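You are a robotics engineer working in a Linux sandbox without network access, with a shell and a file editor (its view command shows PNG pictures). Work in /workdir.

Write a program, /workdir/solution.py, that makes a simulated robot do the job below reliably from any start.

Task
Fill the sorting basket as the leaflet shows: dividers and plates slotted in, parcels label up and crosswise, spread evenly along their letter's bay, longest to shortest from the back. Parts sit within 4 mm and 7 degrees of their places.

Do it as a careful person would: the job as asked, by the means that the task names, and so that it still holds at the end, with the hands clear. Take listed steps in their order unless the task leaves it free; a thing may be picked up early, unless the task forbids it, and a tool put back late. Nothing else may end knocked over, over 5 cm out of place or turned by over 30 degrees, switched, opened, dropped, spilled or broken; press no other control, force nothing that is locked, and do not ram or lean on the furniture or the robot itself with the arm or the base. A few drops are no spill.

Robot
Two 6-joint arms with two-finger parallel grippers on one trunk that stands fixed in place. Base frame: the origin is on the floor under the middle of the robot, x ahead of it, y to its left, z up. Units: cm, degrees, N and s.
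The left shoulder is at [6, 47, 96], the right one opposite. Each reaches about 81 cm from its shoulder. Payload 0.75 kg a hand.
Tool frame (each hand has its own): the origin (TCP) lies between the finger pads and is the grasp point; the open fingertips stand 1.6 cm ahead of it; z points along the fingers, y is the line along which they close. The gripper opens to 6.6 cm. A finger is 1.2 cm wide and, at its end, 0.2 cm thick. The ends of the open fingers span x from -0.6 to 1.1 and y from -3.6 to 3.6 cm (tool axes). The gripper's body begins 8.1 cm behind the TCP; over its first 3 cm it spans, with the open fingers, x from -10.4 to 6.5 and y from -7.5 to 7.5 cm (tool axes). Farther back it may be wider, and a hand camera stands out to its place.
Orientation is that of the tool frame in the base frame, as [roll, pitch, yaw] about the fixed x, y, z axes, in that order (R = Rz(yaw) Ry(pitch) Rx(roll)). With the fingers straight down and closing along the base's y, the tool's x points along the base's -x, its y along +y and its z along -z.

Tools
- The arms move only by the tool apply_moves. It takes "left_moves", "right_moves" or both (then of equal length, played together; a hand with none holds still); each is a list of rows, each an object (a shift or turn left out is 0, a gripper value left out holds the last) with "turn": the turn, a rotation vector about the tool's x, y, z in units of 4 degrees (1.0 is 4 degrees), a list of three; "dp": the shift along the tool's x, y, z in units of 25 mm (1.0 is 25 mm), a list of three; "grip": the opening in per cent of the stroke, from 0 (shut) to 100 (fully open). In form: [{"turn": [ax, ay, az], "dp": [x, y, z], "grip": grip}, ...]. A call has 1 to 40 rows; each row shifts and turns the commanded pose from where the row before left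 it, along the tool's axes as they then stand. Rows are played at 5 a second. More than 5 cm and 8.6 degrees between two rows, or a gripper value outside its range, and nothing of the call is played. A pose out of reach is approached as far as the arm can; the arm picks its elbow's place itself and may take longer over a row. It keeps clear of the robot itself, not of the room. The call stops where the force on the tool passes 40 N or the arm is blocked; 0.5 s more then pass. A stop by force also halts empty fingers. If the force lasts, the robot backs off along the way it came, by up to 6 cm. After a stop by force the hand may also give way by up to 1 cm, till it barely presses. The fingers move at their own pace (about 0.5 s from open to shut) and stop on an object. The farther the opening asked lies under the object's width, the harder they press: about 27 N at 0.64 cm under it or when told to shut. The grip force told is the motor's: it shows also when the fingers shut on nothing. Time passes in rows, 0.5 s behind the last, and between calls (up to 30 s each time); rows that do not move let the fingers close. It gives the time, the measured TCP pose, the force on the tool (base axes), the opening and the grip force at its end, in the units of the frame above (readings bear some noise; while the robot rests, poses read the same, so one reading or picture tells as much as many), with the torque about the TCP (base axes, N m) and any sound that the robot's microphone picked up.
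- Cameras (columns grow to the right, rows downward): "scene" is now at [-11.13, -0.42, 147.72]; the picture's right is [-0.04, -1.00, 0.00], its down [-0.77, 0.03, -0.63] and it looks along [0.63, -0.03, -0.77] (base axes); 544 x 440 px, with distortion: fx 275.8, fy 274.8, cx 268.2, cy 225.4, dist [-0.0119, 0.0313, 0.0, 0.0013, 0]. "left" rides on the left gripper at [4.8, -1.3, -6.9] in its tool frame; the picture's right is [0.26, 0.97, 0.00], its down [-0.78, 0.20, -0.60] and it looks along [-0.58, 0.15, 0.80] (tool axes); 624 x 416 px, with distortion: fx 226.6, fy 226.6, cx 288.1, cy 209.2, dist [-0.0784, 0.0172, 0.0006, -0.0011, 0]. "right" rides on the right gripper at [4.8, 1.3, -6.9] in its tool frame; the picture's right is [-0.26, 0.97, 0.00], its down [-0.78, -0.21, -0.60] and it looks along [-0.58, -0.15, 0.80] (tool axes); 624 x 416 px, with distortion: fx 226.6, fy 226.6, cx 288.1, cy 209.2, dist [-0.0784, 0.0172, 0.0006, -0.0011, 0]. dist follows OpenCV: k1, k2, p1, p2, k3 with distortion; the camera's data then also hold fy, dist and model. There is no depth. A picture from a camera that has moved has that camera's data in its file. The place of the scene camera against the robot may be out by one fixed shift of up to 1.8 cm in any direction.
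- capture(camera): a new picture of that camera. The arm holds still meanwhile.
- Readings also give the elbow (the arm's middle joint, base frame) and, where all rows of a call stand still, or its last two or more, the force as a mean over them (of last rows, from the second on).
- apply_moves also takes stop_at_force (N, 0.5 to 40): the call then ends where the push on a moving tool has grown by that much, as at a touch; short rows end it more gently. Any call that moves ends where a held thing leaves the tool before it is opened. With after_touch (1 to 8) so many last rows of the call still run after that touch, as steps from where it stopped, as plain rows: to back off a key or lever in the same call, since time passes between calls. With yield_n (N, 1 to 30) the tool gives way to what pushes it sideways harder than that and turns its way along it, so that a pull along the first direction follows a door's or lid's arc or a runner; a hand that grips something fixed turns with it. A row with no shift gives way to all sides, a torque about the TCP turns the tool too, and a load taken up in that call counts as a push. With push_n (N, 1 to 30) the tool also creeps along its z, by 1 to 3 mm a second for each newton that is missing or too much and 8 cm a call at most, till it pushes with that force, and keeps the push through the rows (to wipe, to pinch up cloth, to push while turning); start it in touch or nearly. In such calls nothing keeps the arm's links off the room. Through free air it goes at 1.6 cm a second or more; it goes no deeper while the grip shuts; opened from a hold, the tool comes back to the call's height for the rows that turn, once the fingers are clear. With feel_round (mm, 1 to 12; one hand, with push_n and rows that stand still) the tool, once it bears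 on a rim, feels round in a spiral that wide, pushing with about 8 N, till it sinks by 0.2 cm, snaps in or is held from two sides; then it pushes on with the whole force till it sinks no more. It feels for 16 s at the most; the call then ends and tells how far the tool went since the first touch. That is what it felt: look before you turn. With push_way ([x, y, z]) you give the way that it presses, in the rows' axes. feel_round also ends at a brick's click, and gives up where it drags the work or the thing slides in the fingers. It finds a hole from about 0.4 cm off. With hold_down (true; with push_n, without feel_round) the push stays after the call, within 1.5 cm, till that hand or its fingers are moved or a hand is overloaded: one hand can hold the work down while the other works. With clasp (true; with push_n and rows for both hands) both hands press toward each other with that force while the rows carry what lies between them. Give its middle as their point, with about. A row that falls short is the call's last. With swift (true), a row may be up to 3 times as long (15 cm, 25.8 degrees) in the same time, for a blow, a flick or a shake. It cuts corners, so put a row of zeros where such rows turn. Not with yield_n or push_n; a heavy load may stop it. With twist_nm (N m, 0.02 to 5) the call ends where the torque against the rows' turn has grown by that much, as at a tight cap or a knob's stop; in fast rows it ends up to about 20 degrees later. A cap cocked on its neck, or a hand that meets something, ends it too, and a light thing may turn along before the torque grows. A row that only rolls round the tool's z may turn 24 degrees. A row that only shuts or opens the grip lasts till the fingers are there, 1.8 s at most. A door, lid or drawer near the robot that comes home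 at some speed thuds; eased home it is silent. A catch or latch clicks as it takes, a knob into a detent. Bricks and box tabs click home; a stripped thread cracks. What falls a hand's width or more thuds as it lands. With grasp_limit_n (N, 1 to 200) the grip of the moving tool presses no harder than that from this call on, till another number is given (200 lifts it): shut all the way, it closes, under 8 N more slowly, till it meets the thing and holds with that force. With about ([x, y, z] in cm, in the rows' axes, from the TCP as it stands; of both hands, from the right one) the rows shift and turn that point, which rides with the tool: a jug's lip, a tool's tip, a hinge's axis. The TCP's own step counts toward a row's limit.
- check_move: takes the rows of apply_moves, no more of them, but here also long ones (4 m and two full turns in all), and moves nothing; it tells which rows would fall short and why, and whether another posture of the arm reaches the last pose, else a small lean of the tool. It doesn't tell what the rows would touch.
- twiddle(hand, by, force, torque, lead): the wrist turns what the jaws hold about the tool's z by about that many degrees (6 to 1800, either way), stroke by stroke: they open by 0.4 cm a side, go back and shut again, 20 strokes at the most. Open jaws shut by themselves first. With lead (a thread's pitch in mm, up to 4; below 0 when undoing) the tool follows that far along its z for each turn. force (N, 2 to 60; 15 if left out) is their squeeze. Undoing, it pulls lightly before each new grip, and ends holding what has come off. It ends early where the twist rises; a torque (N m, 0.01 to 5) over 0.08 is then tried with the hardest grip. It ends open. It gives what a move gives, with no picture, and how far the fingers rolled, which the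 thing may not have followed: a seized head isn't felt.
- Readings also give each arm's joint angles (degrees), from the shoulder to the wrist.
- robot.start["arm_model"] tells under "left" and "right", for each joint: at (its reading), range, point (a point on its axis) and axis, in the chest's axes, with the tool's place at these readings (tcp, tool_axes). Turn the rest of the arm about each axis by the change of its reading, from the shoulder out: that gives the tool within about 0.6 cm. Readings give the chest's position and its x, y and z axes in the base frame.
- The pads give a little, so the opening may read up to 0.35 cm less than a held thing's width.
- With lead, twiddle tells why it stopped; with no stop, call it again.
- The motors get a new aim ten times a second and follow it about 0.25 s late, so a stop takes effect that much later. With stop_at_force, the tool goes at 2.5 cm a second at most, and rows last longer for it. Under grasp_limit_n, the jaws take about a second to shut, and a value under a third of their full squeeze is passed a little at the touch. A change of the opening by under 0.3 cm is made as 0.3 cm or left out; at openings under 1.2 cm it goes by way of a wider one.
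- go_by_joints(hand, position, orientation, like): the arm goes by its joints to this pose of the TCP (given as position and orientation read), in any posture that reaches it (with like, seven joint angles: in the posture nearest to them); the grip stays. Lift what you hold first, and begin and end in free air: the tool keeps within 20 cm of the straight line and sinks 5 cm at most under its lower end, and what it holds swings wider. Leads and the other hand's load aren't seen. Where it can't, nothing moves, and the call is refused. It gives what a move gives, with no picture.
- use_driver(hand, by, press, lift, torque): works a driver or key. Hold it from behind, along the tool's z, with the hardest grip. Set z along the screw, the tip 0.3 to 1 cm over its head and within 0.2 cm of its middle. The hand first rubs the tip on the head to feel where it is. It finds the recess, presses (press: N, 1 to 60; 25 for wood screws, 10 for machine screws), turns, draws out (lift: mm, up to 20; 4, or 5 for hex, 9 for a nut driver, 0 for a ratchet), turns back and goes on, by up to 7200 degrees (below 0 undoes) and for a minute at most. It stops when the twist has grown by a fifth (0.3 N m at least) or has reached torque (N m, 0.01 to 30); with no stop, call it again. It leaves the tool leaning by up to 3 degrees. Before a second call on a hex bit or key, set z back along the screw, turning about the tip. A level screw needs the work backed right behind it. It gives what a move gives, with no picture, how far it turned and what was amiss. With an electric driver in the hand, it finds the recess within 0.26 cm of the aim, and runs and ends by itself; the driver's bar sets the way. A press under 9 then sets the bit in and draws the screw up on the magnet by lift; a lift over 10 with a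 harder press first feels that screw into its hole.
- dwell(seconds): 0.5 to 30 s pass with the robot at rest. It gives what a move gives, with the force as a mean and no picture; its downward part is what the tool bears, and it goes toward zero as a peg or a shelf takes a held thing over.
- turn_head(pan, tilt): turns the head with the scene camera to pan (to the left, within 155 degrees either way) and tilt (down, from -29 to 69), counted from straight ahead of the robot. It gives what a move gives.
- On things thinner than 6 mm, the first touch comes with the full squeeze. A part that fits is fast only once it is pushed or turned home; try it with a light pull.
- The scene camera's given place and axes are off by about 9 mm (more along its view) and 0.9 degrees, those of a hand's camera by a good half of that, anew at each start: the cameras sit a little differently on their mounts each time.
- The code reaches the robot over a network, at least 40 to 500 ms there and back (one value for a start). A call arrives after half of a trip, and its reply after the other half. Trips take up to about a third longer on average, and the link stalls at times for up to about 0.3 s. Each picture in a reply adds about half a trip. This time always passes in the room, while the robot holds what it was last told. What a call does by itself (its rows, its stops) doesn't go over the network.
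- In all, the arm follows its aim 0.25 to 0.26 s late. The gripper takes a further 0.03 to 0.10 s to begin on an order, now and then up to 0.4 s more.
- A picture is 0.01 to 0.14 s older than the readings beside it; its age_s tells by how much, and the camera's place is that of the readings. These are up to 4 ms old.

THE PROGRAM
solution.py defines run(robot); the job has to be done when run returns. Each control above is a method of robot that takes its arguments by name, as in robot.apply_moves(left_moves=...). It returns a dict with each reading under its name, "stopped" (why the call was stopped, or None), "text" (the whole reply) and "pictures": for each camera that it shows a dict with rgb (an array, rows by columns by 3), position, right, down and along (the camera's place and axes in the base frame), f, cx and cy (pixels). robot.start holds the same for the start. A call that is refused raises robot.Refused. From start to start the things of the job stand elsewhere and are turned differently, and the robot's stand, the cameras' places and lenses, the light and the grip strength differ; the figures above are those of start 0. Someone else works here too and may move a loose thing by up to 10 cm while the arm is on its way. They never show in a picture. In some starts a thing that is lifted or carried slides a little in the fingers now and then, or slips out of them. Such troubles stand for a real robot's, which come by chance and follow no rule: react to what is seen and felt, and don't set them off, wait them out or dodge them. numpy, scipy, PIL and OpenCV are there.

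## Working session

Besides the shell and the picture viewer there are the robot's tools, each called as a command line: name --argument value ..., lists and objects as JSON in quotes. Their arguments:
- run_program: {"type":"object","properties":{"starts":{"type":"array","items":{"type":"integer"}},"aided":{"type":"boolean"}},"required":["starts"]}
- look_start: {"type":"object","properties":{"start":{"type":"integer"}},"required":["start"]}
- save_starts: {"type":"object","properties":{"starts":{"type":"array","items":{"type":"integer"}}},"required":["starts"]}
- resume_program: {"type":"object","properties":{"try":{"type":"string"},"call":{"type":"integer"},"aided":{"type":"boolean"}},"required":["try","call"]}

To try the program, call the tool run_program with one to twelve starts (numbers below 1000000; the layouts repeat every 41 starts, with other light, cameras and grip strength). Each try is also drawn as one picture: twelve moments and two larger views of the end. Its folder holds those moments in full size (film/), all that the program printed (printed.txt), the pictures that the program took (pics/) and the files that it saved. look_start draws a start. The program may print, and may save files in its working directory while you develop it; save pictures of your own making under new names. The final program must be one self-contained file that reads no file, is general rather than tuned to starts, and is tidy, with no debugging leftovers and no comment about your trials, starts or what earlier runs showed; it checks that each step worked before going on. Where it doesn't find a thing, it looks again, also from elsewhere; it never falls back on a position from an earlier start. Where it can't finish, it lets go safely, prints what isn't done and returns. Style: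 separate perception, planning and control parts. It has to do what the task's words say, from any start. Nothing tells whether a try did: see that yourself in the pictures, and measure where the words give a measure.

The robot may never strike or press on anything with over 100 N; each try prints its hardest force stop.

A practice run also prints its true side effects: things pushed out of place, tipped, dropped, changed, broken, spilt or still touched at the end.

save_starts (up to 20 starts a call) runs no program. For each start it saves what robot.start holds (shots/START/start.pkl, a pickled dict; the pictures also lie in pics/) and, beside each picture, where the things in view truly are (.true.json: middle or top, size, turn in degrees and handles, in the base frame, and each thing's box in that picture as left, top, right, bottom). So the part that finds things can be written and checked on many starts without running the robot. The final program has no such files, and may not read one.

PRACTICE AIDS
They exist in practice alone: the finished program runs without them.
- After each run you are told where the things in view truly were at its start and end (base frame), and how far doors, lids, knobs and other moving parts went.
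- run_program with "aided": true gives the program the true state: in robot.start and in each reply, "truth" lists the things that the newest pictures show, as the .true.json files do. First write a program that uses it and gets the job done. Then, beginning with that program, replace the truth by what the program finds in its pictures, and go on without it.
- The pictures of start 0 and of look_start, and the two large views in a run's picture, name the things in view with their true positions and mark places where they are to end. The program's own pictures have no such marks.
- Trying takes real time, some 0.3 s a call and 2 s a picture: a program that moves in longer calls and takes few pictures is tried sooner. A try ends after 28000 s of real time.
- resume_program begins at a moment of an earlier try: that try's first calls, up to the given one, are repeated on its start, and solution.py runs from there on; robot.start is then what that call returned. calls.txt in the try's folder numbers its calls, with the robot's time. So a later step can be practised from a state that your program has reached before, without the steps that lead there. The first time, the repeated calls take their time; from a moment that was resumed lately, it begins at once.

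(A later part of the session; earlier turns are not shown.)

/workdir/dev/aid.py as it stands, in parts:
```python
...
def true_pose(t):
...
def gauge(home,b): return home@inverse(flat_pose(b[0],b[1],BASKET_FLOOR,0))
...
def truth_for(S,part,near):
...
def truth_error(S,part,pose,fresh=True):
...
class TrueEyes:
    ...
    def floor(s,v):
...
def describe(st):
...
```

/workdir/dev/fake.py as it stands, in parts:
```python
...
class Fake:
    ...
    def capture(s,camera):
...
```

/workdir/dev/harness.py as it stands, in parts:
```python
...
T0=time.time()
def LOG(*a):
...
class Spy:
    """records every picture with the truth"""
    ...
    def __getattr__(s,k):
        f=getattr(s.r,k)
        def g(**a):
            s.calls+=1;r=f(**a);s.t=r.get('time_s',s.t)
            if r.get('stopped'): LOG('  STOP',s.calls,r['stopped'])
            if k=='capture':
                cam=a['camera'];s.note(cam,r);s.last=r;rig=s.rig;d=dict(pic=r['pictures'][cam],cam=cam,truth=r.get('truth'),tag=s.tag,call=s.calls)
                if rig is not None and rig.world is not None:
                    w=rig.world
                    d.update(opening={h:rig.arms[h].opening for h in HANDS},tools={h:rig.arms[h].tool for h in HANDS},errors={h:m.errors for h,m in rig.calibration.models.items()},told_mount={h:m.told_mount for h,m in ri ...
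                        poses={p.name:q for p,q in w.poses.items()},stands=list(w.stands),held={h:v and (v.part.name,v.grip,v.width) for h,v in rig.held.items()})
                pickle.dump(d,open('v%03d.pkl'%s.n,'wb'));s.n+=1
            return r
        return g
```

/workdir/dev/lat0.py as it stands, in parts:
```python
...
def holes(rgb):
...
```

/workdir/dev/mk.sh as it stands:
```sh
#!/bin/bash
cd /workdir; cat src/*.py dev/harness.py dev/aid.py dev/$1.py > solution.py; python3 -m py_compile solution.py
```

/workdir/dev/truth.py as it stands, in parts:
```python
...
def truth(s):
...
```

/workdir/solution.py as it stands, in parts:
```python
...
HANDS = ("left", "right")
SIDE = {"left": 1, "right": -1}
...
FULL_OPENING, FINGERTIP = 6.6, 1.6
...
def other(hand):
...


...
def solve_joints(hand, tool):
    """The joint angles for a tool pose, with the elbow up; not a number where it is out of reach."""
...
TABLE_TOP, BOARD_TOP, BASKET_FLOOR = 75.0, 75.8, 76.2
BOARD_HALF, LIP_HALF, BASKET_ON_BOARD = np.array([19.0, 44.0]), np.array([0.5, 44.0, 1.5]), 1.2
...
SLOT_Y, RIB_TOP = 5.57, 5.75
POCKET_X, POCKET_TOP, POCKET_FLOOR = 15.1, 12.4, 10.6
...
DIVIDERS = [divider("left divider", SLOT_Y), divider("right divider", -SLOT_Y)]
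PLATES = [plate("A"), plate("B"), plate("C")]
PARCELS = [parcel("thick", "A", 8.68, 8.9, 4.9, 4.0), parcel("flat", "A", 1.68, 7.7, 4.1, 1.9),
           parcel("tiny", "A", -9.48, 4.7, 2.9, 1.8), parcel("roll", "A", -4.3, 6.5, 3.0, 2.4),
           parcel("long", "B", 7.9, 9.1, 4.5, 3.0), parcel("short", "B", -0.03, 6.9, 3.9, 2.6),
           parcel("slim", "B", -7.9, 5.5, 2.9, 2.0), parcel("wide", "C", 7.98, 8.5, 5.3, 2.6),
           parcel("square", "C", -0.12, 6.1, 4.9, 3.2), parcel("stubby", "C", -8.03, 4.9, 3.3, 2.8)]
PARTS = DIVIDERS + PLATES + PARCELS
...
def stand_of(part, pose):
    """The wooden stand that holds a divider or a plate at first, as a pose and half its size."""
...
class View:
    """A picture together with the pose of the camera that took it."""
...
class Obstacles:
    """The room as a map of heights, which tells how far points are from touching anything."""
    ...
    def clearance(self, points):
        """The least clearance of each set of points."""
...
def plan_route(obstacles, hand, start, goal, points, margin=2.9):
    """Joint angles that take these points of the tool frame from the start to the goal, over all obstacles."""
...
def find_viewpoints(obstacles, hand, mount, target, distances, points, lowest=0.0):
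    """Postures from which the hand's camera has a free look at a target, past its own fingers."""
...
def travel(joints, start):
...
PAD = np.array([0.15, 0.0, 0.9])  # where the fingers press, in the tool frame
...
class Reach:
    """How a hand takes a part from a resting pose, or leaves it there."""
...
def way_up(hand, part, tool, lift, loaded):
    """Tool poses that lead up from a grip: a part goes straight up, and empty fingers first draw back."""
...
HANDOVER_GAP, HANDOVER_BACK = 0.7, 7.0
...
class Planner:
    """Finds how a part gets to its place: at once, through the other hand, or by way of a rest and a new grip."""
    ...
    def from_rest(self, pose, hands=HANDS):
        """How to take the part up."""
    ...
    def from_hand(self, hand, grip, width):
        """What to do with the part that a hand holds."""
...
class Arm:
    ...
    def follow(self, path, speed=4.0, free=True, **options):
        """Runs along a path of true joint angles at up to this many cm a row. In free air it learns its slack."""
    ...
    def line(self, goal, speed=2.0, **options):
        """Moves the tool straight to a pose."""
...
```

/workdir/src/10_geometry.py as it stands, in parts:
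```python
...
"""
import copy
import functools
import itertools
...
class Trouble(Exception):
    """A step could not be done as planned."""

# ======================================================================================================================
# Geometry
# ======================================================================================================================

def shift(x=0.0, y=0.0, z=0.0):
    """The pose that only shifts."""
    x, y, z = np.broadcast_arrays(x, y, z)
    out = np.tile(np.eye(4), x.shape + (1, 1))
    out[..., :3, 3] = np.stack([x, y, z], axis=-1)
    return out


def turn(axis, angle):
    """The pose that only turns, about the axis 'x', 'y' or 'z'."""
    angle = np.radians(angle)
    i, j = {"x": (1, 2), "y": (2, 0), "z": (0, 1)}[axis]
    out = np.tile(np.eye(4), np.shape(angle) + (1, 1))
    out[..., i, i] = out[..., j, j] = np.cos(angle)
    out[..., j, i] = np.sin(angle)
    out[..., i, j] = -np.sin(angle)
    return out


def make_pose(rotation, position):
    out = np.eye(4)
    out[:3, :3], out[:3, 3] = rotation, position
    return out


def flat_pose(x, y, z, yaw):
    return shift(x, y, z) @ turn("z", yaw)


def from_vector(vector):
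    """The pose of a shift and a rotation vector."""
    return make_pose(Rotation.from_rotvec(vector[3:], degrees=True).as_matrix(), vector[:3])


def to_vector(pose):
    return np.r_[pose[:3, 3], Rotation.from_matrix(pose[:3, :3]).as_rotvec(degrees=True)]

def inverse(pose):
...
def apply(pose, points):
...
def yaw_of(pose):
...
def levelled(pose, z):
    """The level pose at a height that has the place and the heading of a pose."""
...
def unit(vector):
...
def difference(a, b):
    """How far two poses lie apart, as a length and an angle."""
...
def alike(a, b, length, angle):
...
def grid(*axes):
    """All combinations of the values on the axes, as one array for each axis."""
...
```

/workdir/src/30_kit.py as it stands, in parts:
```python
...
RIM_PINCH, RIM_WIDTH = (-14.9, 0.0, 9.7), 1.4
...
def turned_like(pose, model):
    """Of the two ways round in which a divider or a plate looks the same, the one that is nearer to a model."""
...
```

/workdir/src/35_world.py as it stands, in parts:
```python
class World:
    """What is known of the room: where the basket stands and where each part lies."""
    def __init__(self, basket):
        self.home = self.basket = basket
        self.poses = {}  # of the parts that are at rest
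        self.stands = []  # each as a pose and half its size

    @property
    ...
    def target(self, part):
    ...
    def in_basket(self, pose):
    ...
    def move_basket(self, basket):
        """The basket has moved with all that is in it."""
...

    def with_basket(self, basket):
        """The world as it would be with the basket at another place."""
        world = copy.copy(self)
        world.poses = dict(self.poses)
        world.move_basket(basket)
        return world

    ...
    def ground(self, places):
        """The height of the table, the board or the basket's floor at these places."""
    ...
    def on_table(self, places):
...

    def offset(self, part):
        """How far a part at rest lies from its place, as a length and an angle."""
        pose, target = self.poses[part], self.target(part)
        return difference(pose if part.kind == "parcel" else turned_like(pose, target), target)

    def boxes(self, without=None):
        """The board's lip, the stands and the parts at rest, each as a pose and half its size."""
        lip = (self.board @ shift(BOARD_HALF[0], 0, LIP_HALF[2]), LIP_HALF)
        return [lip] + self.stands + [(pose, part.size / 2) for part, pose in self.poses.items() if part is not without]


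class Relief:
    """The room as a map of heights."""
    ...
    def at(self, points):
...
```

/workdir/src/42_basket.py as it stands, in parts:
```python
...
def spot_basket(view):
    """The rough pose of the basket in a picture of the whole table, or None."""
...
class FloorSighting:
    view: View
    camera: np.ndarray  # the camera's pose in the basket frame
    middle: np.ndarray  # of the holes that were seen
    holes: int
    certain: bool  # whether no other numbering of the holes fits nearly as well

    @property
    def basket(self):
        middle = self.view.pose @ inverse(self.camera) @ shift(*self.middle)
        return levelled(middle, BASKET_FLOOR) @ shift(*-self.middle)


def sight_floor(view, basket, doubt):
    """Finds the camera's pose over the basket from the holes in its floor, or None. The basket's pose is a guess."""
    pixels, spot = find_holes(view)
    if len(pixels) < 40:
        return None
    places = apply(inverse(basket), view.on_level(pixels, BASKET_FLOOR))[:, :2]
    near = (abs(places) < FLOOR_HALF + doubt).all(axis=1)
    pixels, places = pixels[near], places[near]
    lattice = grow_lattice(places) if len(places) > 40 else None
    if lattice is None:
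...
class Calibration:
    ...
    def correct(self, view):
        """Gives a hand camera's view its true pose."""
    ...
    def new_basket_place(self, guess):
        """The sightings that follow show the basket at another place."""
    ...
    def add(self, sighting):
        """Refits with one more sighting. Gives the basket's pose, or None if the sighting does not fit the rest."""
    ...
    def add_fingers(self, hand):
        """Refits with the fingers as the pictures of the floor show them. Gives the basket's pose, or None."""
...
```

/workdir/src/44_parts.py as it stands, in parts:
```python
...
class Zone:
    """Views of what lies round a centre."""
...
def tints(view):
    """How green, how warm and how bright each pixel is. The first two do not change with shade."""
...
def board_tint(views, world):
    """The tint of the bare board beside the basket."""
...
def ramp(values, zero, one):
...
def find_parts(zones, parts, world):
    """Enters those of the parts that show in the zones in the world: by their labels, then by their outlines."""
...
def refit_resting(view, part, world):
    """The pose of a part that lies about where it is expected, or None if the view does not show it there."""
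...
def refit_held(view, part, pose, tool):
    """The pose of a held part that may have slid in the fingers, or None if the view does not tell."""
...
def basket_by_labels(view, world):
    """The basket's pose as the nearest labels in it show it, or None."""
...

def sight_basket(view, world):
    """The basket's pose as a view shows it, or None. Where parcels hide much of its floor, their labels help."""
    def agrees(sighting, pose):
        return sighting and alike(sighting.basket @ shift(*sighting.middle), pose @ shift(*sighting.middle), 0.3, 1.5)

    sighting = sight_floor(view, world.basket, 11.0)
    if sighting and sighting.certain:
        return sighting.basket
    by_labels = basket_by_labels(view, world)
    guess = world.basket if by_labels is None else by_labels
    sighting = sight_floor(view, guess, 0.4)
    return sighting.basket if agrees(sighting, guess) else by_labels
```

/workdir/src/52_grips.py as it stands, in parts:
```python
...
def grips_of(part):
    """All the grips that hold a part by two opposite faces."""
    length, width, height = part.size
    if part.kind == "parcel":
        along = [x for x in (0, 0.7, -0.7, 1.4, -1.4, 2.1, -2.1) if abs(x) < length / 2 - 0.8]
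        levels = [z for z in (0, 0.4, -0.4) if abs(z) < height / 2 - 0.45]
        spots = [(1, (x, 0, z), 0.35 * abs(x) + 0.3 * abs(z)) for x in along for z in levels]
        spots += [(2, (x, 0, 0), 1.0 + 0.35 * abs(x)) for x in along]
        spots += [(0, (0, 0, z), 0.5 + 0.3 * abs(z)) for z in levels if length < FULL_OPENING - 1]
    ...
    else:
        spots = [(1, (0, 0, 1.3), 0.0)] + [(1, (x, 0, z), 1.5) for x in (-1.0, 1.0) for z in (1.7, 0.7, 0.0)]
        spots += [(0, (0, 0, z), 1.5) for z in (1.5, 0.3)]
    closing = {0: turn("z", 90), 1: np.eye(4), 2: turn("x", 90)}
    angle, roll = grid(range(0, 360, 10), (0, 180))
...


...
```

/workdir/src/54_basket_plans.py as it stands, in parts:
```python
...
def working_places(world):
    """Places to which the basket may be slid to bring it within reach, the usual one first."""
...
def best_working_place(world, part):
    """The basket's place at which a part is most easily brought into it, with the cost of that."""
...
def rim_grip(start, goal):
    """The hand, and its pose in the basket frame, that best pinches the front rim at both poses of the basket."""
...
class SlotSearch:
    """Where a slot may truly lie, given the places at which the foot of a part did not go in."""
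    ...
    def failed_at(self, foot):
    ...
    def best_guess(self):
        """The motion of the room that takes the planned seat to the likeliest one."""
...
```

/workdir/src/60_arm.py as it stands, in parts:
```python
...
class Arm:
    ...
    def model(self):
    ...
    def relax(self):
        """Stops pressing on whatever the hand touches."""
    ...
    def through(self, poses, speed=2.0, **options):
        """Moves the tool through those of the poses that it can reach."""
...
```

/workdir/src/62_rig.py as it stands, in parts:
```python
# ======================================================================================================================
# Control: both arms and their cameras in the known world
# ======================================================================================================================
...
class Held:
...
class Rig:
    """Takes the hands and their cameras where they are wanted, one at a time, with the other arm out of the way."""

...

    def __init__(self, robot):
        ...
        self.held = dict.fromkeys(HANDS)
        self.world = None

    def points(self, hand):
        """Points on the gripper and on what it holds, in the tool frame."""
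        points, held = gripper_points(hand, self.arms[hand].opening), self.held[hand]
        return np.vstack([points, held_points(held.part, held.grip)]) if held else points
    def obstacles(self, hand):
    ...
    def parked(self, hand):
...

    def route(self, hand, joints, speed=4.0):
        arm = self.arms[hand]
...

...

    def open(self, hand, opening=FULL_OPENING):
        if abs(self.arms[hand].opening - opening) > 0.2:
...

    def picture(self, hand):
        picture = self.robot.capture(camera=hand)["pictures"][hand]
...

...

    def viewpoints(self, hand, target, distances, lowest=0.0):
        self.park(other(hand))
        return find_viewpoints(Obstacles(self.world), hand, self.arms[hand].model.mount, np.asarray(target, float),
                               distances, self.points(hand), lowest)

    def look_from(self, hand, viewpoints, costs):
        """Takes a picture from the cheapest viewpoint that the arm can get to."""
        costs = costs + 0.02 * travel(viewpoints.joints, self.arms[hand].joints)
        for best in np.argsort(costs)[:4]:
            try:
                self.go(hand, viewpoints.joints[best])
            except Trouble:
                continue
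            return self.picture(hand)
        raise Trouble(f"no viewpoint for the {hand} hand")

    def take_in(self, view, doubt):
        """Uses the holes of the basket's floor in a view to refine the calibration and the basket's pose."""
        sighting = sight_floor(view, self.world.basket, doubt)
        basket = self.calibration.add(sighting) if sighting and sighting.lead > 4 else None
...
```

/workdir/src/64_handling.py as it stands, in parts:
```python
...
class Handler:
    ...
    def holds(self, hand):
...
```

```bash
cd /workdir && cat > dev/ed.py <<'EOF'
def sub(p, old, new, count=1):
    s=open(p).read()
    assert s.count(old)>=1, (p, old)
    open(p,'w').write(s.replace(old,new) if count==0 else s.replace(old,new,count))
def between(p,a,b,new):
    s=open(p).read();i=s.index(a);j=s.index(b,i) if b else len(s)
    open(p,'w').write(s[:i]+new+s[j:])
EOF
python3 - <<'EOF'
exec(open('dev/ed.py').read())
between('src/44_parts.py','def sight_basket',None,'''def sight_basket(view, world):
    """The basket's pose as a view shows it, or None. Where parcels hide much of its floor, their labels help."""
    sighting = sight_floor(view, world.basket, 11.0)
    if sighting and sighting.certain and sighting.shows(sighting.basket):
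        return sighting.basket
    by_labels = basket_by_labels(view, world)
    guess = world.basket if by_labels is None else by_labels
    sighting = sight_floor(view, guess, 0.4)
    return sighting.basket if sighting and sighting.shows(guess) else by_labels


''')
between('src/42_basket.py','''    @property
    def basket(self):''','def sight_floor','''    @property
    def patch(self):
        """The pose of the floor at the middle of the holes."""
        return self.view.pose @ inverse(self.camera) @ shift(*self.middle)

    @property
    def basket(self):
        return levelled(self.patch, BASKET_FLOOR) @ shift(*-self.middle)

    def shows(self, basket):
        off = to_vector(inverse(basket @ shift(*self.middle)) @ self.patch)
        return np.hypot(*off[:2]) < 0.3 and (abs(off[2:]) < (0.6, 4.0, 4.0, 1.5)).all()


''')
p='src/62_rig.py'
between(p,'    def picture(self, hand):',None,'''    def viewpoints(self, hand, target, distances, lowest=0.0):
        return find_viewpoints(Obstacles(self.world), hand, self.arms[hand].model.mount, np.asarray(target, float),
                               distances, self.points(hand), lowest)

    def go_to_view(self, hand, viewpoints, costs):
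        """Goes to the cheapest viewpoint to which the arm has a route. Tells whether there is one."""
        arm = self.arms[hand]
        for best in np.argsort(costs + 0.02 * travel(viewpoints.joints, arm.joints))[:4]:
            self.park(other(hand))
            try:
                route = plan_route(self.obstacles(hand), hand, arm.joints, viewpoints.joints[best], self.points(hand))
            except Trouble:
                continue
            arm.follow(route, self.speed(hand))
            return True
        return False


''')
between(p,'    def route(self, hand','    def open(self','''    def speed(self, hand):
        return 3.0 if self.held[hand] else 4.5

    def route(self, hand, joints):
        arm = self.arms[hand]
        arm.follow(plan_route(self.obstacles(hand), hand, arm.joints, joints, self.points(hand)), self.speed(hand))

    def park(self, *hands):
        for hand in sorted(hands, key=lambda hand: -self.arms[hand].tool[2, 3]):
            if not self.parked(hand):
                self.route(hand, self.PARKING[hand])

    def go(self, hand, tool):
        self.park(other(hand))
        self.route(hand, solve_joints(hand, tool))

''')
sub(p,'''        self.world = None
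''','''        self.world = None

    def holder(self):
        return next((hand for hand in HANDS if self.held[hand]), None)
''')
sub(p,"# Control: both arms and their cameras in the known world","# Control: both arms in the known world")
sub(p,"Takes the hands and their cameras where they are wanted","Takes the hands where they are wanted")
open('src/63_eyes.py','w').write('''# ======================================================================================================================
# Control: where to look
# ======================================================================================================================

class Eyes:
    """Takes the cameras to what has to be seen, and enters what they show in the world."""

    SURVEY = {"left": ((-11, 29), (-11, 41), (1, 41), (1, 29), (13, 29), (13, 41)),
              "right": ((-11, -28), (-8, -38), (8, -38), (2, -27), (12, -27))}  # on the board

    def __init__(self, rig):
        self.rig = rig
        self.tints = {}
        self.scene_error = np.eye(4)
        self.just_found = set()

    @property
    def world(self):
        return self.rig.world

    def picture(self, hand):
        view = View(self.rig.robot.capture(camera=hand)["pictures"][hand], hand, self.rig.arms[hand].opening)
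        view.board_tint = self.tints.get(hand)
        return self.rig.calibration.correct(view)

    def overview(self):
        return View(self.rig.robot.capture(camera="scene")["pictures"]["scene"])

    def look_at(self, point, hands=HANDS, earlier=(), lowest=0.0):
        """A near and steep picture of a point, from another side than the earlier ones, or None."""
        choices = []
        for hand in hands:
            options = self.rig.viewpoints(hand, point, (22, 26, 31), lowest)
            costs = 0.2 * options.distance + 0.002 * options.tilt ** 2
            for view in earlier:
                costs = costs + 8 * ramp(options.sight @ unit(point - view.pose[:3, 3]), 0.85, 1.0)
            choices.append((costs.min(initial=np.inf) + 3 * self.rig.parked(hand), hand, options, costs))
        for _, hand, options, costs in sorted(choices, key=lambda choice: choice[0]):
            if self.rig.go_to_view(hand, options, costs):
                return self.picture(hand)
        return None

    # The basket

    def find_basket(self):
        """Finds the basket, and learns from its floor where the hands and their cameras truly are."""
        rig, rough = self.rig, spot_basket(View(self.rig.robot.start["pictures"]["scene"]))
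        for pan, tilt in ((0, 50), (15, 45), (-15, 45), (0, 60)):
            if rough is None:
                rig.robot.turn_head(pan=pan, tilt=tilt)
                rough = spot_basket(self.overview())
        if rough is None:
            raise Trouble("the basket is not to be seen")
        rig.world = World(rough)
        rig.park(*HANDS)
        for hand in HANDS:
            rig.open(hand)
        if self.study_floor(7, doubt=5.0, lowest=BASKET_FLOOR + 18) < 4:
            raise Trouble("a hand's camera does not make out the basket's floor")
        for hand in 2 * HANDS:
            basket = rig.calibration.add_fingers(hand)
            if basket is not None:
                self.world.basket = basket
        self.world.home = self.world.basket
        self.scene_error = self.world.basket @ inverse(rough)

    def study_floor(self, count, doubt, lowest=0.0):
        """Refines the calibration by looks at the basket's floor. Tells how many were good for the worse hand."""
        self.rig.calibration.new_basket_place(self.world.basket)
        return min([self._study_floor(hand, count, doubt, lowest) for hand in sorted(HANDS, key=self.rig.parked)])

    def _study_floor(self, hand, count, doubt, lowest):
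        calibration, good = self.rig.calibration, 0
        tried = [sighting.view.joints for sighting, _ in calibration.sightings if sighting.view.hand == hand]
        spots = itertools.cycle(((0, 0), (3, 5), (3, -5), (-2, 4), (-2, -4)))
        for spot in itertools.islice(spots, 2 * count + 2):
            options = self.rig.viewpoints(hand, (self.world.basket @ shift(*spot))[:3, 3], (22, 26, 30, 35), lowest)
            novelty = np.min([np.linalg.norm((options.joints - joints) * [2, 1.5, 1, 1, 1, 0.5], axis=1)
                              for joints in tried] + [np.full(len(options.joints), 90.0)], axis=0)
            if not self.rig.go_to_view(hand, options, 0.3 * options.distance + 0.002 * options.tilt ** 2 - 0.1 * novelty):
                continue
            view = self.picture(hand)
            tried.append(view.joints)
            sighting = sight_floor(view, self.world.basket, doubt if good < 3 else 1.5)
            basket = calibration.add(sighting) if sighting and sighting.certain else None
            if basket is not None:
                self.world.move_basket(basket)
                good += 1
                if good == count:
                    break
        return good

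    def track_basket(self, view):
        """Corrects the basket's pose from a view. Tells whether the view showed it."""
        basket = sight_basket(view, self.world)
        if basket is not None:
            self.world.move_basket(basket)
        return basket is not None

    def relocate_basket(self):
        """Finds the basket anew, first from afar and then from near by."""
        self.rig.park(*HANDS)
        rough, views = spot_basket(self.overview()), []
        if rough is not None and not alike(self.scene_error @ rough, self.world.basket, 2.0, 6.0):
            self.world.move_basket(self.scene_error @ rough)
        for spot in ((0, 0), (-6, 0), (-3, 11), (-3, -11)):
            view = self.look_at((self.world.basket @ shift(*spot))[:3, 3], earlier=views)
            if view and self.track_basket(view):
                return
            views += [view] if view else []
        raise Trouble("the basket's floor is not to be seen")

    # Parts at rest

    def missing(self):
        held = [held.part for held in self.rig.held.values() if held]
        return [part for part in PARTS if part not in self.world.poses and part not in held]

    def survey(self):
        """Finds the parts on the board on both sides of the basket."""
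        world, zones = self.world, []
        for hand in sorted(HANDS, key=self.rig.parked):
            points = apply(world.board, [(x, y, 3.0) for x, y in self.SURVEY[hand]])
            views = list(filter(None, (self.look_at(point, [hand], lowest=BOARD_TOP + 15) for point in points)))
            if not views:
                raise Trouble(f"the {hand} hand's camera does not get to see the board")
            self.tints[hand] = board_tint(views, world)
            for view in views:
                view.board_tint = self.tints[hand]
            zones.append(Zone(views, (world.board @ shift(0, 34 * SIDE[hand]))[:3, 3], 26.0))
        find_parts(zones, PARTS, world)
        world.add_stands()
        world.sort_dividers()

    def search(self, part, near):
        """Looks for a part round a point, and then all over the table. Tells whether it is found."""
        world = self.world
        spots = apply(world.board, np.column_stack(grid((-12, 2, 16, 28), range(-49, 50, 14), (0,))))
        spots = spots[world.on_table(spots)]
        for spot in [near, *spots[np.argsort(np.linalg.norm((spots - near)[:, :2], axis=1))]]:
            spot, views = np.r_[spot[:2], world.ground(spot) + 3.0], []
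            while len(views) < 2 + (spot[0] == near[0]) and (view := self.look_at(spot, earlier=views)):
                views.append(view)
            if views:
                find_parts([Zone(views, spot, 12.0)], self.missing(), world)
            if part in world.poses:
                self.just_found.add(part)
                return True
        return False

    def confirm(self, part, hand):
        """Corrects the pose of the part under a hand. Forgets the part if it is not there."""
        view = self.picture(hand)
        if self.world.in_basket(self.world.poses[part]):
            self.track_basket(view)
        pose = refit_resting(view, part, self.world)
        if pose is not None:
            self.world.poses[part] = pose
        elif part not in self.just_found:
            self.world.forget(part)
        self.just_found.discard(part)

    def measure(self, part, view):
        """Measures where a part lies, in a view or in better ones. Forgets it if it is gone. Gives the last view."""
        world, views = self.world, []
        while view and len(views) < 3:
            pose = None
            if not world.in_basket(world.poses[part]) or self.track_basket(view) or len(views) == 2:
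                pose = refit_resting(view, part, world)
            if pose is not None:
                world.settle(part, pose)
                return view
            views.append(view)
            view = self.look_at(world.poses[part][:3, 3], earlier=views[1:]) if len(views) < 3 else None
        world.forget(part)
        return views[-1]

    # Parts in the hand

    def check_grip(self, hand, looker=None):
        """Corrects what is known of how a hand holds its part. Gives the picture."""
        held, tool, view = self.rig.held[hand], self.rig.arms[hand].tool, self.picture(looker or hand)
        pose = refit_held(view, held.part, tool @ inverse(held.grip), tool)
        if pose is not None:
            held.grip = inverse(pose) @ tool
        return view


''')
p='src/35_world.py'
sub(p,'''        self.stands = []  # each as a pose and half its size
''','''        self.last_seen = {}  # the points at which parts went missing
        self.stands = []  # each as a pose and half its size
''')
sub(p,'''    def with_basket(self, basket):''','''    def forget(self, part):
        self.last_seen[part] = self.poses.pop(part)[:3, 3]

    def settle(self, part, pose):
        """Enters a measured pose. A slot holds a divider or a plate more exactly than pictures can tell."""
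        slots = [self.target(each) for each in PARTS if each.kind == part.kind != "parcel"]
        self.poses[part] = next((slot for slot in slots if alike(turned_like(pose, slot), slot, 0.45, 5.0)), pose)

    def add_stands(self):
        self.stands = [stand_of(part, pose) for part, pose in self.poses.items()
                       if part.kind != "parcel" and pose[2, 2] > 0.7]

    def sort_dividers(self):
        """The dividers are alike, so the one that lies farther to the left is taken for the left one."""
        poses = [self.poses.pop(part) for part in DIVIDERS if part in self.poses]
        self.poses.update(zip(DIVIDERS, sorted(poses, key=lambda pose: -pose[1, 3])))

    def with_basket(self, basket):''')
between(p,'    def offset(self, part):','    def boxes','''    def in_place(self, part, length, angle):
        return part in self.poses and alike(self.poses[part], self.target(part), length, angle)

''')
open('src/64_handling.py','w').write('''# ======================================================================================================================
# Control: taking, passing, placing and inserting parts
# ======================================================================================================================

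SQUEEZE = {"parcel": 15.0, "plate": 200.0, "divider": 200.0}
SLOT_DEPTH = {"parcel": 0.0, "plate": POCKET_TOP - POCKET_FLOOR, "divider": RIB_TOP}
AS_PLANNED = (0.4, 5.0)  # how far things may lie from where a plan has them


def centred(grip):
    """The grip after the fingers have squared the part up and pushed it to their middle."""
    axis = np.argmax(abs(grip[:3, 1]))
    closing = np.eye(3)[axis] * np.sign(grip[axis, 1])
    rotation = Rotation.from_rotvec(np.cross(grip[:3, 1], closing)).as_matrix() @ grip[:3, :3]
    return make_pose(rotation, apply(grip, [PAD])[0] * (closing == 0) - rotation @ PAD)


class Handler:
    """Carries out the steps of a plan. A step ends early where a look shows that the plan no longer holds."""

    def __init__(self, rig, eyes):
        self.rig, self.eyes, self.world = rig, eyes, rig.world

    def _spans(self, hand, width):
        return max(width - 0.45, 0.1) < self.rig.arms[hand].opening < width + 0.25

    def _shut_on(self, hand, held):
        self.rig.arms[hand].grip(0, SQUEEZE[held.part.kind])
        self.rig.held[hand] = held if self._spans(hand, held.width) else None
        return self.rig.held[hand] is not None

    def _withdraw(self, reach):
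        arm = self.rig.arms[reach.hand]
        self.rig.held[reach.hand] = None
        arm.grip(reach.opening)
        arm.through(way_up(arm.tool, reach.lift)[1:])

    def pick(self, part, reach):
        rig, world, hand, arm = self.rig, self.world, reach.hand, self.rig.arms[reach.hand]
        rig.open(hand)
        rig.go(hand, way_up(reach.tool, reach.lift)[-1])
        self.eyes.confirm(part, hand)
        if part not in world.poses or not alike(world.poses[part], reach.pose, *AS_PLANNED):
            return
        pose = world.poses[part]
        way = way_up(pose @ inverse(reach.pose) @ reach.tool, reach.lift)
        rig.open(hand, reach.opening)
        arm.through(way[-2:2:-1], 2.5)
        arm.settle(way[3], (0.25, 0.25, 0.4, 2, 2, 2), tries=3)
        arm.through(way[2::-1], 1.5)
        arm.settle(way[0], (0.2, 0.2, 0.15, 1.5, 1.5, 1.0), tries=3)
        world.forget(part)
        if not self._shut_on(hand, Held(part, centred(reach.grip @ inverse(way[0]) @ arm.tool), reach.width, pose)):
            self._withdraw(reach)
            raise Trouble(f"the fingers missed the {part.name}")
        arm.through(way_up(arm.tool, reach.lift, part)[1:], 1.5)

    def put(self, reach):
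        """Sets the held part down or slots it in, and measures where it has come to rest."""
        rig, world, hand, arm = self.rig, self.world, reach.hand, self.rig.arms[reach.hand]
        held, basket, inside = rig.held[hand], world.basket, world.in_basket(reach.pose)
        part = held.part

        def look():
            view = self.eyes.check_grip(hand)
            if inside:
                self.eyes.track_basket(view)
            moved = world.basket @ inverse(basket) if inside else np.eye(4)
            return moved @ reach.pose, moved @ reach.tool @ inverse(reach.grip) @ held.grip

        rig.go(hand, way_up(reach.tool, reach.lift, part)[-1])
        pose, tool = look()
        if not alike(tool, reach.tool, *AS_PLANNED):
            return
        way, above = way_up(tool, reach.lift, part), shift(z=SLOT_DEPTH[part.kind] + 0.8) @ tool
        arm.through([*way[way[:, 2, 3] > above[2, 3] + 1][-2::-1], above])
        middle = inverse(held.grip)[:3, 3]
        arm.settle(above, (0.2, 0.2, 0.3, 2, 2, 2), middle, tries=3)
        pose, tool = look()
        if part.kind == "parcel" or not inside:
            arm.line(shift(z=0.12) @ tool, 1.0)
            arm.settle(shift(z=0.12) @ tool, (0.1, 0.1, 0.12, 2, 2, 1.5), middle)
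        else:
            self._insert(hand, pose)
        world.poses[part] = pose
        self._withdraw(reach)
        rig.open(hand)
        self.eyes.measure(part, self.eyes.picture(hand))

    def _insert(self, hand, seat):
        """Dips the held part at the likeliest places of its slot until it goes in, and presses it home."""
        arm, held = self.rig.arms[hand], self.rig.held[hand]
        search, depth = SlotSearch(held.part, seat), SLOT_DEPTH[held.part.kind]
        to_foot = inverse(held.grip) @ shift(z=-held.part.size[2] / 2)
        for _ in range(14):
            tool = search.best_guess() @ seat @ held.grip
            arm.line(shift(z=depth + 0.5) @ tool, 1.0, free=False)
            arm.settle(shift(z=depth + 0.5) @ tool, (0.08, 0.08, 0.2, 0.8, 0.8, 0.3), to_foot[:3, 3], tries=5)
            arm.line(shift(z=depth - 1.15) @ tool, 0.7, free=False)
            if (arm.tool - tool)[2, 3] < depth - 0.6:
                arm.line(shift(z=-0.3) @ tool, 0.8, free=False)
                if (arm.tool - tool)[2, 3] < 0.4:
                    return arm.relax()
            search.failed_at(arm.tool @ to_foot)
        raise Trouble(f"the {held.part.name} does not go in")

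    def hand_over(self, giver, step):
        rig, taker, held = self.rig, step.hand, self.rig.held[giver]
        arm, planned = rig.arms[taker], held.grip
        rig.go(giver, step.pose @ held.grip)
        rig.open(taker)
        rig.route(taker, solve_joints(taker, step.pose @ step.grip @ shift(z=-HANDOVER_BACK)))
        self.eyes.check_grip(giver)
        self.eyes.check_grip(giver, looker=taker)
        if not alike(held.grip, planned, *AS_PLANNED):
            return
        pose, leaver = rig.arms[giver].tool @ inverse(held.grip), taker
        tool = pose @ step.grip
        rig.open(taker, min(step.width + 2 * HANDOVER_GAP, FULL_OPENING))
        try:
            arm.line(tool @ shift(z=-3.0), 2.0)
            arm.settle(tool @ shift(z=-3.0), (0.2, 0.2, 0.2, 2, 2, 2), tries=3)
            arm.line(tool, 1.2)
            arm.settle(tool, (0.15, 0.15, 0.15, 2, 2, 2), tries=3)
            if not self._shut_on(taker, Held(held.part, centred(inverse(pose) @ arm.tool), step.width, held.origin)):
                raise Trouble(f"the {taker} hand missed the {held.part.name}")
            leaver = giver
        finally:
            rig.held[leaver] = None
            rig.arms[leaver].grip((held if leaver == giver else step).width + 2 * HANDOVER_GAP)
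            rig.arms[leaver].line(rig.arms[leaver].tool @ shift(z=-HANDOVER_BACK), 2.0)

    def slide_basket(self, goal, tolerance):
        """Pinches the basket's front rim and slides it until it is within a length and an angle of the goal."""
        rig, world = self.rig, self.world
        hand, grip = rim_grip(world.basket, goal)
        arm, before = rig.arms[hand], world.basket
        rig.open(hand, 4.5)
        rig.go(hand, world.basket @ grip @ shift(z=-6))
        self.eyes.track_basket(self.eyes.picture(hand))
        if not alike(world.basket, before, 1.0, 4.0):
            raise Trouble("the basket has moved")
        arm.line(world.basket @ grip)
        arm.settle(world.basket @ grip, (0.15, 0.15, 0.15, 2, 2, 1))
        try:
            arm.grip(0)
            if abs(arm.opening - RIM_WIDTH) > 0.6:
                raise Trouble("the fingers missed the basket's rim")
            for _ in range(5):
                grip = inverse(world.basket) @ arm.tool
                arm.line(goal @ grip, speed=1.0, free=False)
                arm.settle(goal @ grip, (0.12, 0.12, 0.3, 2, 2, 0.4), tries=4)
                world.move_basket(levelled(arm.tool @ inverse(grip), BASKET_FLOOR))
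                if not self.eyes.track_basket(self.eyes.picture(hand)) or alike(world.basket, goal, *tolerance):
                    break
        finally:
            arm.grip(4.5)
            arm.line(arm.tool @ shift(z=-6))
        rig.open(hand)

    def back_off(self):
        """After trouble: notes a part that is no longer held, and lifts the hands clear of what is round them."""
        rig = self.rig
        for hand, arm in rig.arms.items():
            held = rig.held[hand]
            if held:
                arm.grip(0, SQUEEZE[held.part.kind])
                if not self._spans(hand, held.width):
                    self.world.last_seen[held.part] = (arm.tool @ inverse(held.grip))[:3, 3]
                    rig.held[hand] = held = None
            if Obstacles(self.world).clearance(apply(arm.tool, rig.points(hand))) < 2.2 or arm.tool[2, 3] < 84:
                arm.through(way_up(arm.tool, 10.0, held and held.part)[1:], 1.5)
            if not held:
                rig.open(hand)

    def lay_down(self, hand):
        """Lowers the held part to whatever is under it, and lets go."""
        arm, held = self.rig.arms[hand], self.rig.held[hand]
        points = apply(arm.tool, self.rig.points(hand))
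        room = (points[:, 2] - Relief(self.world).at(points)).min()
        with contextlib.suppress(Trouble):
            arm.line(shift(z=-room) @ arm.tool, 1.0, free=False, stop_at_force=12)
        self.world.last_seen[held.part] = arm.tool[:3, 3]
        self._withdraw(Reach(hand, None, held.grip, held.width, arm.tool, held.width + 1.5, 10.0))


''')
open('src/70_job.py','w').write('''# ======================================================================================================================
# The job
# ======================================================================================================================

class NoWay(Exception):
    """A part is not to be found, or cannot be brought to its place."""


class Job:
    """Does the leaflet's steps in their order, and tries again where something goes wrong."""

    WELL_PLACED, PLACED = (0.26, 4.0), (0.35, 6.0)
    MOST_STEPS = 24  # for one part

    def __init__(self, robot):
        self.mishaps = (Trouble, robot.Refused, ValueError, cv2.error)
        self.rig = Rig(robot)
        self.eyes = Eyes(self.rig)
        self.world = self.handler = None
        self.placings = collections.Counter()

    def attempt(self, action, *arguments):
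        """Runs an action, and gets the hands clear if it fails. Tells whether it ran to its end."""
        try:
            action(*arguments)
            return True
        except self.mishaps as mishap:
            print(f"trouble: {mishap}")
        if self.handler:
            with contextlib.suppress(*self.mishaps):
                self.handler.back_off()
                self.eyes.relocate_basket()
        return False

    def prepare(self):
        if not self.handler:
            self.eyes.find_basket()
            self.world, self.handler = self.rig.world, Handler(self.rig, self.eyes)
        self.eyes.survey()
        for part in PARTS:
            if part not in self.world.poses:
                self.eyes.search(part, self.last_seen(part))

    def last_seen(self, part):
        """Where to begin looking for a part. One that has not been seen yet may be hidden behind the basket."""
        return self.world.last_seen.get(part, (self.world.board @ shift(BOARD_HALF[0]))[:3, 3])

    def bring_basket_near(self):
        """Slides the basket to where the hands reach all of it."""
        places = working_places(self.world)
        if places and not alike(self.world.basket, places[0], 2.5, 6.0):
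            self.handler.slide_basket(places[0], (1.0, 3.0))
            self.eyes.study_floor(2, doubt=2.0)

    def return_basket(self):
        if not alike(self.world.basket, self.world.home, 0.3, 1.0):
            self.handler.slide_basket(self.world.home, (0.12, 0.3))

    def is_done(self, part):
        return self.world.in_place(part, *(self.WELL_PLACED if self.placings[part] < 3 else self.PLACED))

    def step(self, part):
        """Takes the next step toward a part's place."""
        world, hand = self.world, self.rig.holder()
        if hand:
            return self.carry_on(hand)
        if part not in world.poses and not self.eyes.search(part, self.last_seen(part)):
            raise NoWay(f"the {part.name} is not to be found")
        if self.is_done(part):
            return
        reach, cost = Planner(world, part, world.target(part)).from_rest(world.poses[part])
        if cost > 30:
            cost_there, place = best_working_place(world, part)
            if cost_there < cost - 5 and not alike(place, world.basket, 1.0, 3.0):
                return self.handler.slide_basket(place, (0.4, 1.5))
        if not reach:
            raise NoWay(f"no way to bring the {part.name} to its place")
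        self.handler.pick(part, reach)

    def carry_on(self, hand):
        held = self.rig.held[hand]
        planner = Planner(self.world, held.part, self.world.target(held.part))
        step = planner.from_hand(hand, held.grip, held.width) or planner.set_down(hand, held.grip, held.width, held.origin)
        if isinstance(step, Handover):
            return self.handler.hand_over(hand, step)
        self.handler.put(step)
        self.placings[held.part] += not self.rig.held[hand] and alike(step.pose, planner.target, 0.1, 1.0)

    def set_down(self, hand):
        held = self.rig.held[hand]
        planner = Planner(self.world, held.part, self.world.target(held.part))
        self.handler.put(planner.set_down(hand, held.grip, held.width, held.origin))

    def let_go(self):
        for way in (self.set_down, self.set_down, self.set_down, self.handler.lay_down):
            if self.rig.holder():
                self.attempt(way, self.rig.holder())

    def bring(self, part):
        try:
            for _ in range(self.MOST_STEPS):
                if not self.is_done(part):
                    self.attempt(self.step, part)
        except NoWay as reason:
            print(reason)
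        self.let_go()

    def review(self):
        """Measures all that lies in the basket once more."""
        view = self.eyes.look_at(self.world.basket[:3, 3])
        for part in PARTS:
            if view and self.world.in_place(part, 1.0, 10.0):
                view = self.eyes.measure(part, view)

    def undone(self):
        return [part for part in PARTS if not (self.world and self.world.in_place(part, *self.PLACED))]

    def run(self):
        if any(self.attempt(self.prepare) for _ in range(3)):
            for _ in range(3):
                for step in (DIVIDERS, PLATES, PARCELS):
                    if todo := [part for part in self.undone() if part in step]:
                        self.attempt(self.bring_basket_near)
                    for part in todo:
                        self.bring(part)
                self.attempt(self.review)
                if not self.undone():
                    break
            any(self.attempt(self.return_basket) for _ in range(3))
        if self.world:
            self.attempt(self.rig.park, *HANDS)
        undone = ", ".join(part.name for part in self.undone())
        print(f"Not in place: {undone}." if undone else "The basket is filled as the leaflet shows.")


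def run(robot):
    Job(robot).run()
''')
sub('src/10_geometry.py','import copy\n','import collections\nimport contextlib\nimport copy\n')
EOF
cat > dev/hooks.py <<'EOF'

# ---- dev: logging hooks
_run=run
def hook(cls,name,before=None,after=None):
    f=getattr(cls,name)
    def g(self,*a,**k):
        if before: before(self,*a,**k)
        r=f(self,*a,**k)
        if after: after(self,r,*a,**k)
        return r
    setattr(cls,name,g)
def run(robot):
    S=Spy(robot);J=Job(S);S.rig=rig=J.rig;S.G=None;S.eyes=J.eyes
    def tag(t): S.tag=t
    def stamp(): return 't=%.0f real %.0f call %d v%d'%(S.t,time.time()-T0,S.calls,S.n)
    def rel(p): w=rig.world;return to_vector(inverse(w.target(p))@w.poses[p])[[0,1,2,5]] if p in w.poses else None
    def terr(p,pose):
        if S.G is None or not S.truth: return ''
        return truth_error(S,p,pose)
    def found(s,r):
        if 'sorting basket' in S.truth: S.G=gauge(rig.world.home,S.b0)
        LOG('home',rig.world.home[:2,3],yaw_of(rig.world.home),stamp())
    if 'sorting basket' in S.truth: S.b0=S.truth['sorting basket']['centre'][:2]
    hook(Eyes,'find_basket',lambda s:tag('cal'),found)
    def surveyed(s,r):
        w=rig.world;LOG('survey',stamp(),'missing',[p.name for p in s.missing()])
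        if S.G is not None:
            for p,q in w.poses.items():
                t=truth_for(S,p,q)
                if t and np.linalg.norm((S.G@true_pose(t)-q)[:3,3])>.35: LOG('   ',p.name,truth_error(S,p,q,False))
    hook(Eyes,'survey',lambda s:tag('survey'),surveyed)
    hook(Eyes,'search',lambda s,p,n:(tag('search '+p.name),LOG('  SEARCH',p.name,n,stamp())),lambda s,r,p,n:LOG('  SEARCHED',r and to_vector(rig.world.poses[p]),r and terr(p,rig.world.poses[p]),stamp()))
    def c0(s,p,h): tag('confirm '+p.name);S.old=rig.world.poses[p]
    hook(Eyes,'confirm',c0,lambda s,r,p,h:LOG('  v%d confirm'%(S.n-1),*(('moved %.2f %.0f'%difference(S.old,rig.world.poses[p]),terr(p,rig.world.poses[p])) if p in rig.world.poses else ('GONE',))))
    def g0(s,h,looker=None): tag(('offer ' if looker else 'grip ')+rig.held[h].part.name);S.old=rig.held[h].grip
    hook(Eyes,'check_grip',g0,lambda s,r,h,looker=None:LOG('  v%d %s'%(S.n-1,'offer' if looker else 'grip'),'unseen' if S.old is rig.held[h].grip else 'moved %.2f %.0f'%difference(inverse(S.old),inverse(rig.held[h].grip)),terr(rig.held[h].part,rig.arms[h].tool@inverse(rig.held[h].grip))))
    def m0(s,p,v): tag('result '+p.name);S.n0=S.n
    hook(Eyes,'measure',m0,lambda s,r,p,v:LOG('  v%d RESULT'%(S.n-1),p.name,'+%d'%(S.n-S.n0),rel(p),terr(p,rig.world.poses[p]) if p in rig.world.poses else ''))
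    def t0(s,v): S.oldb=rig.world.basket
    def t1(s,r,v):
        d=to_vector(inverse(S.oldb)@rig.world.basket)[[0,1,5]]
        if not r or abs(d[:2]).max()>.15 or S.tag=='slide': LOG('    basket',d if r else 'unseen', rig.world.basket[:2,3]-rig.world.home[:2,3],'%.2f'%yaw_of(inverse(rig.world.home)@rig.world.basket))
    hook(Eyes,'track_basket',t0,t1)
    hook(Eyes,'relocate_basket',lambda s:(tag('relocate'),LOG('  RELOCATE',stamp())))
    hook(Handler,'pick',lambda s,p,r:LOG(' pick',describe(r)))
    hook(Handler,'put',lambda s,r:LOG(' put',describe(r)))
    hook(Handler,'hand_over',lambda s,g,r:LOG(' pass',describe(r)))
    hook(Handler,'_shut_on',None,lambda s,r,h,held:r or LOG('  MISS',held.width,rig.arms[h].opening))
    hook(Handler,'slide_basket',lambda s,g,t:(tag('slide'),LOG('slide to',g[:2,3]-rig.world.home[:2,3],stamp())))
    hook(SlotSearch,'failed_at',lambda s,f:LOG('  peck failed',to_vector(inverse(s.seat)@f)))
    def ins(s,r,h,seat): LOG('  seated',to_vector(inverse(seat)@rig.arms[h].tool@inverse(rig.held[h].grip)))
    hook(Handler,'_insert',None,ins)
    hook(Job,'bring',lambda s,p:LOG(p.name,stamp()))
    hook(Job,'review',lambda s:LOG('review',stamp()))
    def bo(s): LOG('  TROUBLE',stamp(),traceback.format_exc()[-400:] if 'Trouble' not in traceback.format_exc()[-300:] else '')
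    hook(Handler,'back_off',bo)
    def attempt(self,action,*a,_f=Job.attempt):
        def wrapped(*a):
            try: action(*a)
            except Exception as e:
                LOG('  EXC',repr(e)[:300] if isinstance(e,Trouble) else traceback.format_exc()[-900:]);raise
        return _f(self,wrapped,*a)
    Job.attempt=attempt
    try: experiment(J,S)
    except Exception: LOG(traceback.format_exc()[-2500:])
    LOG('end',stamp());tag('end');J.eyes.overview()
EOF
cat > dev/e10.py <<'EOF'
def experiment(J,S): J.run()
EOF
python3 - <<'EOF'
exec(open('/workdir/dev/ed.py').read())
p='/workdir/dev/harness.py'
sub(p,"        f=getattr(s.r,k)\n","        f=getattr(s.r,k)\n        if k=='Refused': return f\n")
sub(p,"stands=list(w.stands),","stands=list(w.stands),tints=dict(s.eyes.tints),")
sub('/workdir/dev/mk.sh','dev/aid.py dev/$1.py','dev/aid.py dev/hooks.py dev/$1.py')
EOF
dev/mk.sh e10 && sed -i 's/^st=load/exec(open("\/workdir\/dev\/harness.py").read())\nst=load/' dev/fake.py && python3 -m pyflakes solution.py 2>/dev/null | head; python3 - <<'EOF'
import ast,builtins,re
src=open('/workdir/solution.py').read()
ns={};exec(compile(src,'s','exec'),ns)
t=ast.parse(src);names={n.id for n in ast.walk(t) if isinstance(n,ast.Name) and isinstance(n.ctx,ast.Load)}
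stored={n.id for n in ast.walk(t) if isinstance(n,ast.Name) and isinstance(n.ctx,ast.Store)}|{a.arg for n in ast.walk(t) if isinstance(n,ast.arguments) for a in n.args+n.kwonlyargs+[x for x in (n.vararg,n.kwarg) if x]}|{n.name for n in ast.walk(t) if isinstance(n,(ast.FunctionDef,ast.ExceptHandler))}
print(names-stored-set(ns)-set(dir(builtins)))
EOF
grep -n "lead\b\|\.lead" src/*.py
```

```text
set()
src/40_views.py:104:    here, ahead = (np.column_stack([np.interp(stations + lead, along, axis) for axis in points[order].T])
src/40_views.py:105:                   for lead in (0, along[-1] * 1e-4))
src/52_grips.py:74:    """Tool poses that lead up from a grip and a little toward the robot. Fingers without a load first draw back."""
```

```bash
cd /workdir && python3 - <<'EOF'
exec(open('dev/ed.py').read())
p='src/64_handling.py'
sub(p,'''    def _shut_on(self''','''    def _check_hold(self, hand):
        held = self.rig.held[hand]
        if not self._spans(hand, held.width):
            raise Trouble(f"the {held.part.name} has slipped out of the fingers")

    def _shut_on(self''')
sub(p,'''        def look():
''','''        def look():
            self._check_hold(hand)
''')
sub(p,'''        self.eyes.check_grip(giver)
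''','''        self._check_hold(giver)
        self.eyes.check_grip(giver)
''')
sub(p,'''if part.kind == "parcel" or not inside:''','''if part.kind == "parcel":''')
sub('src/52_grips.py','''        spots += [(0, (0, 0, z), 1.5) for z in (1.5, 0.3)]
''','''        spots += [(0, (0, 0, z), 1.5) for z in (1.5, 0.3)] + [(0, (0, y, -0.6), 12.0) for y in (-0.6, 0.6)]
''')
EOF
dev/mk.sh e10
```

```text
(no output)
```

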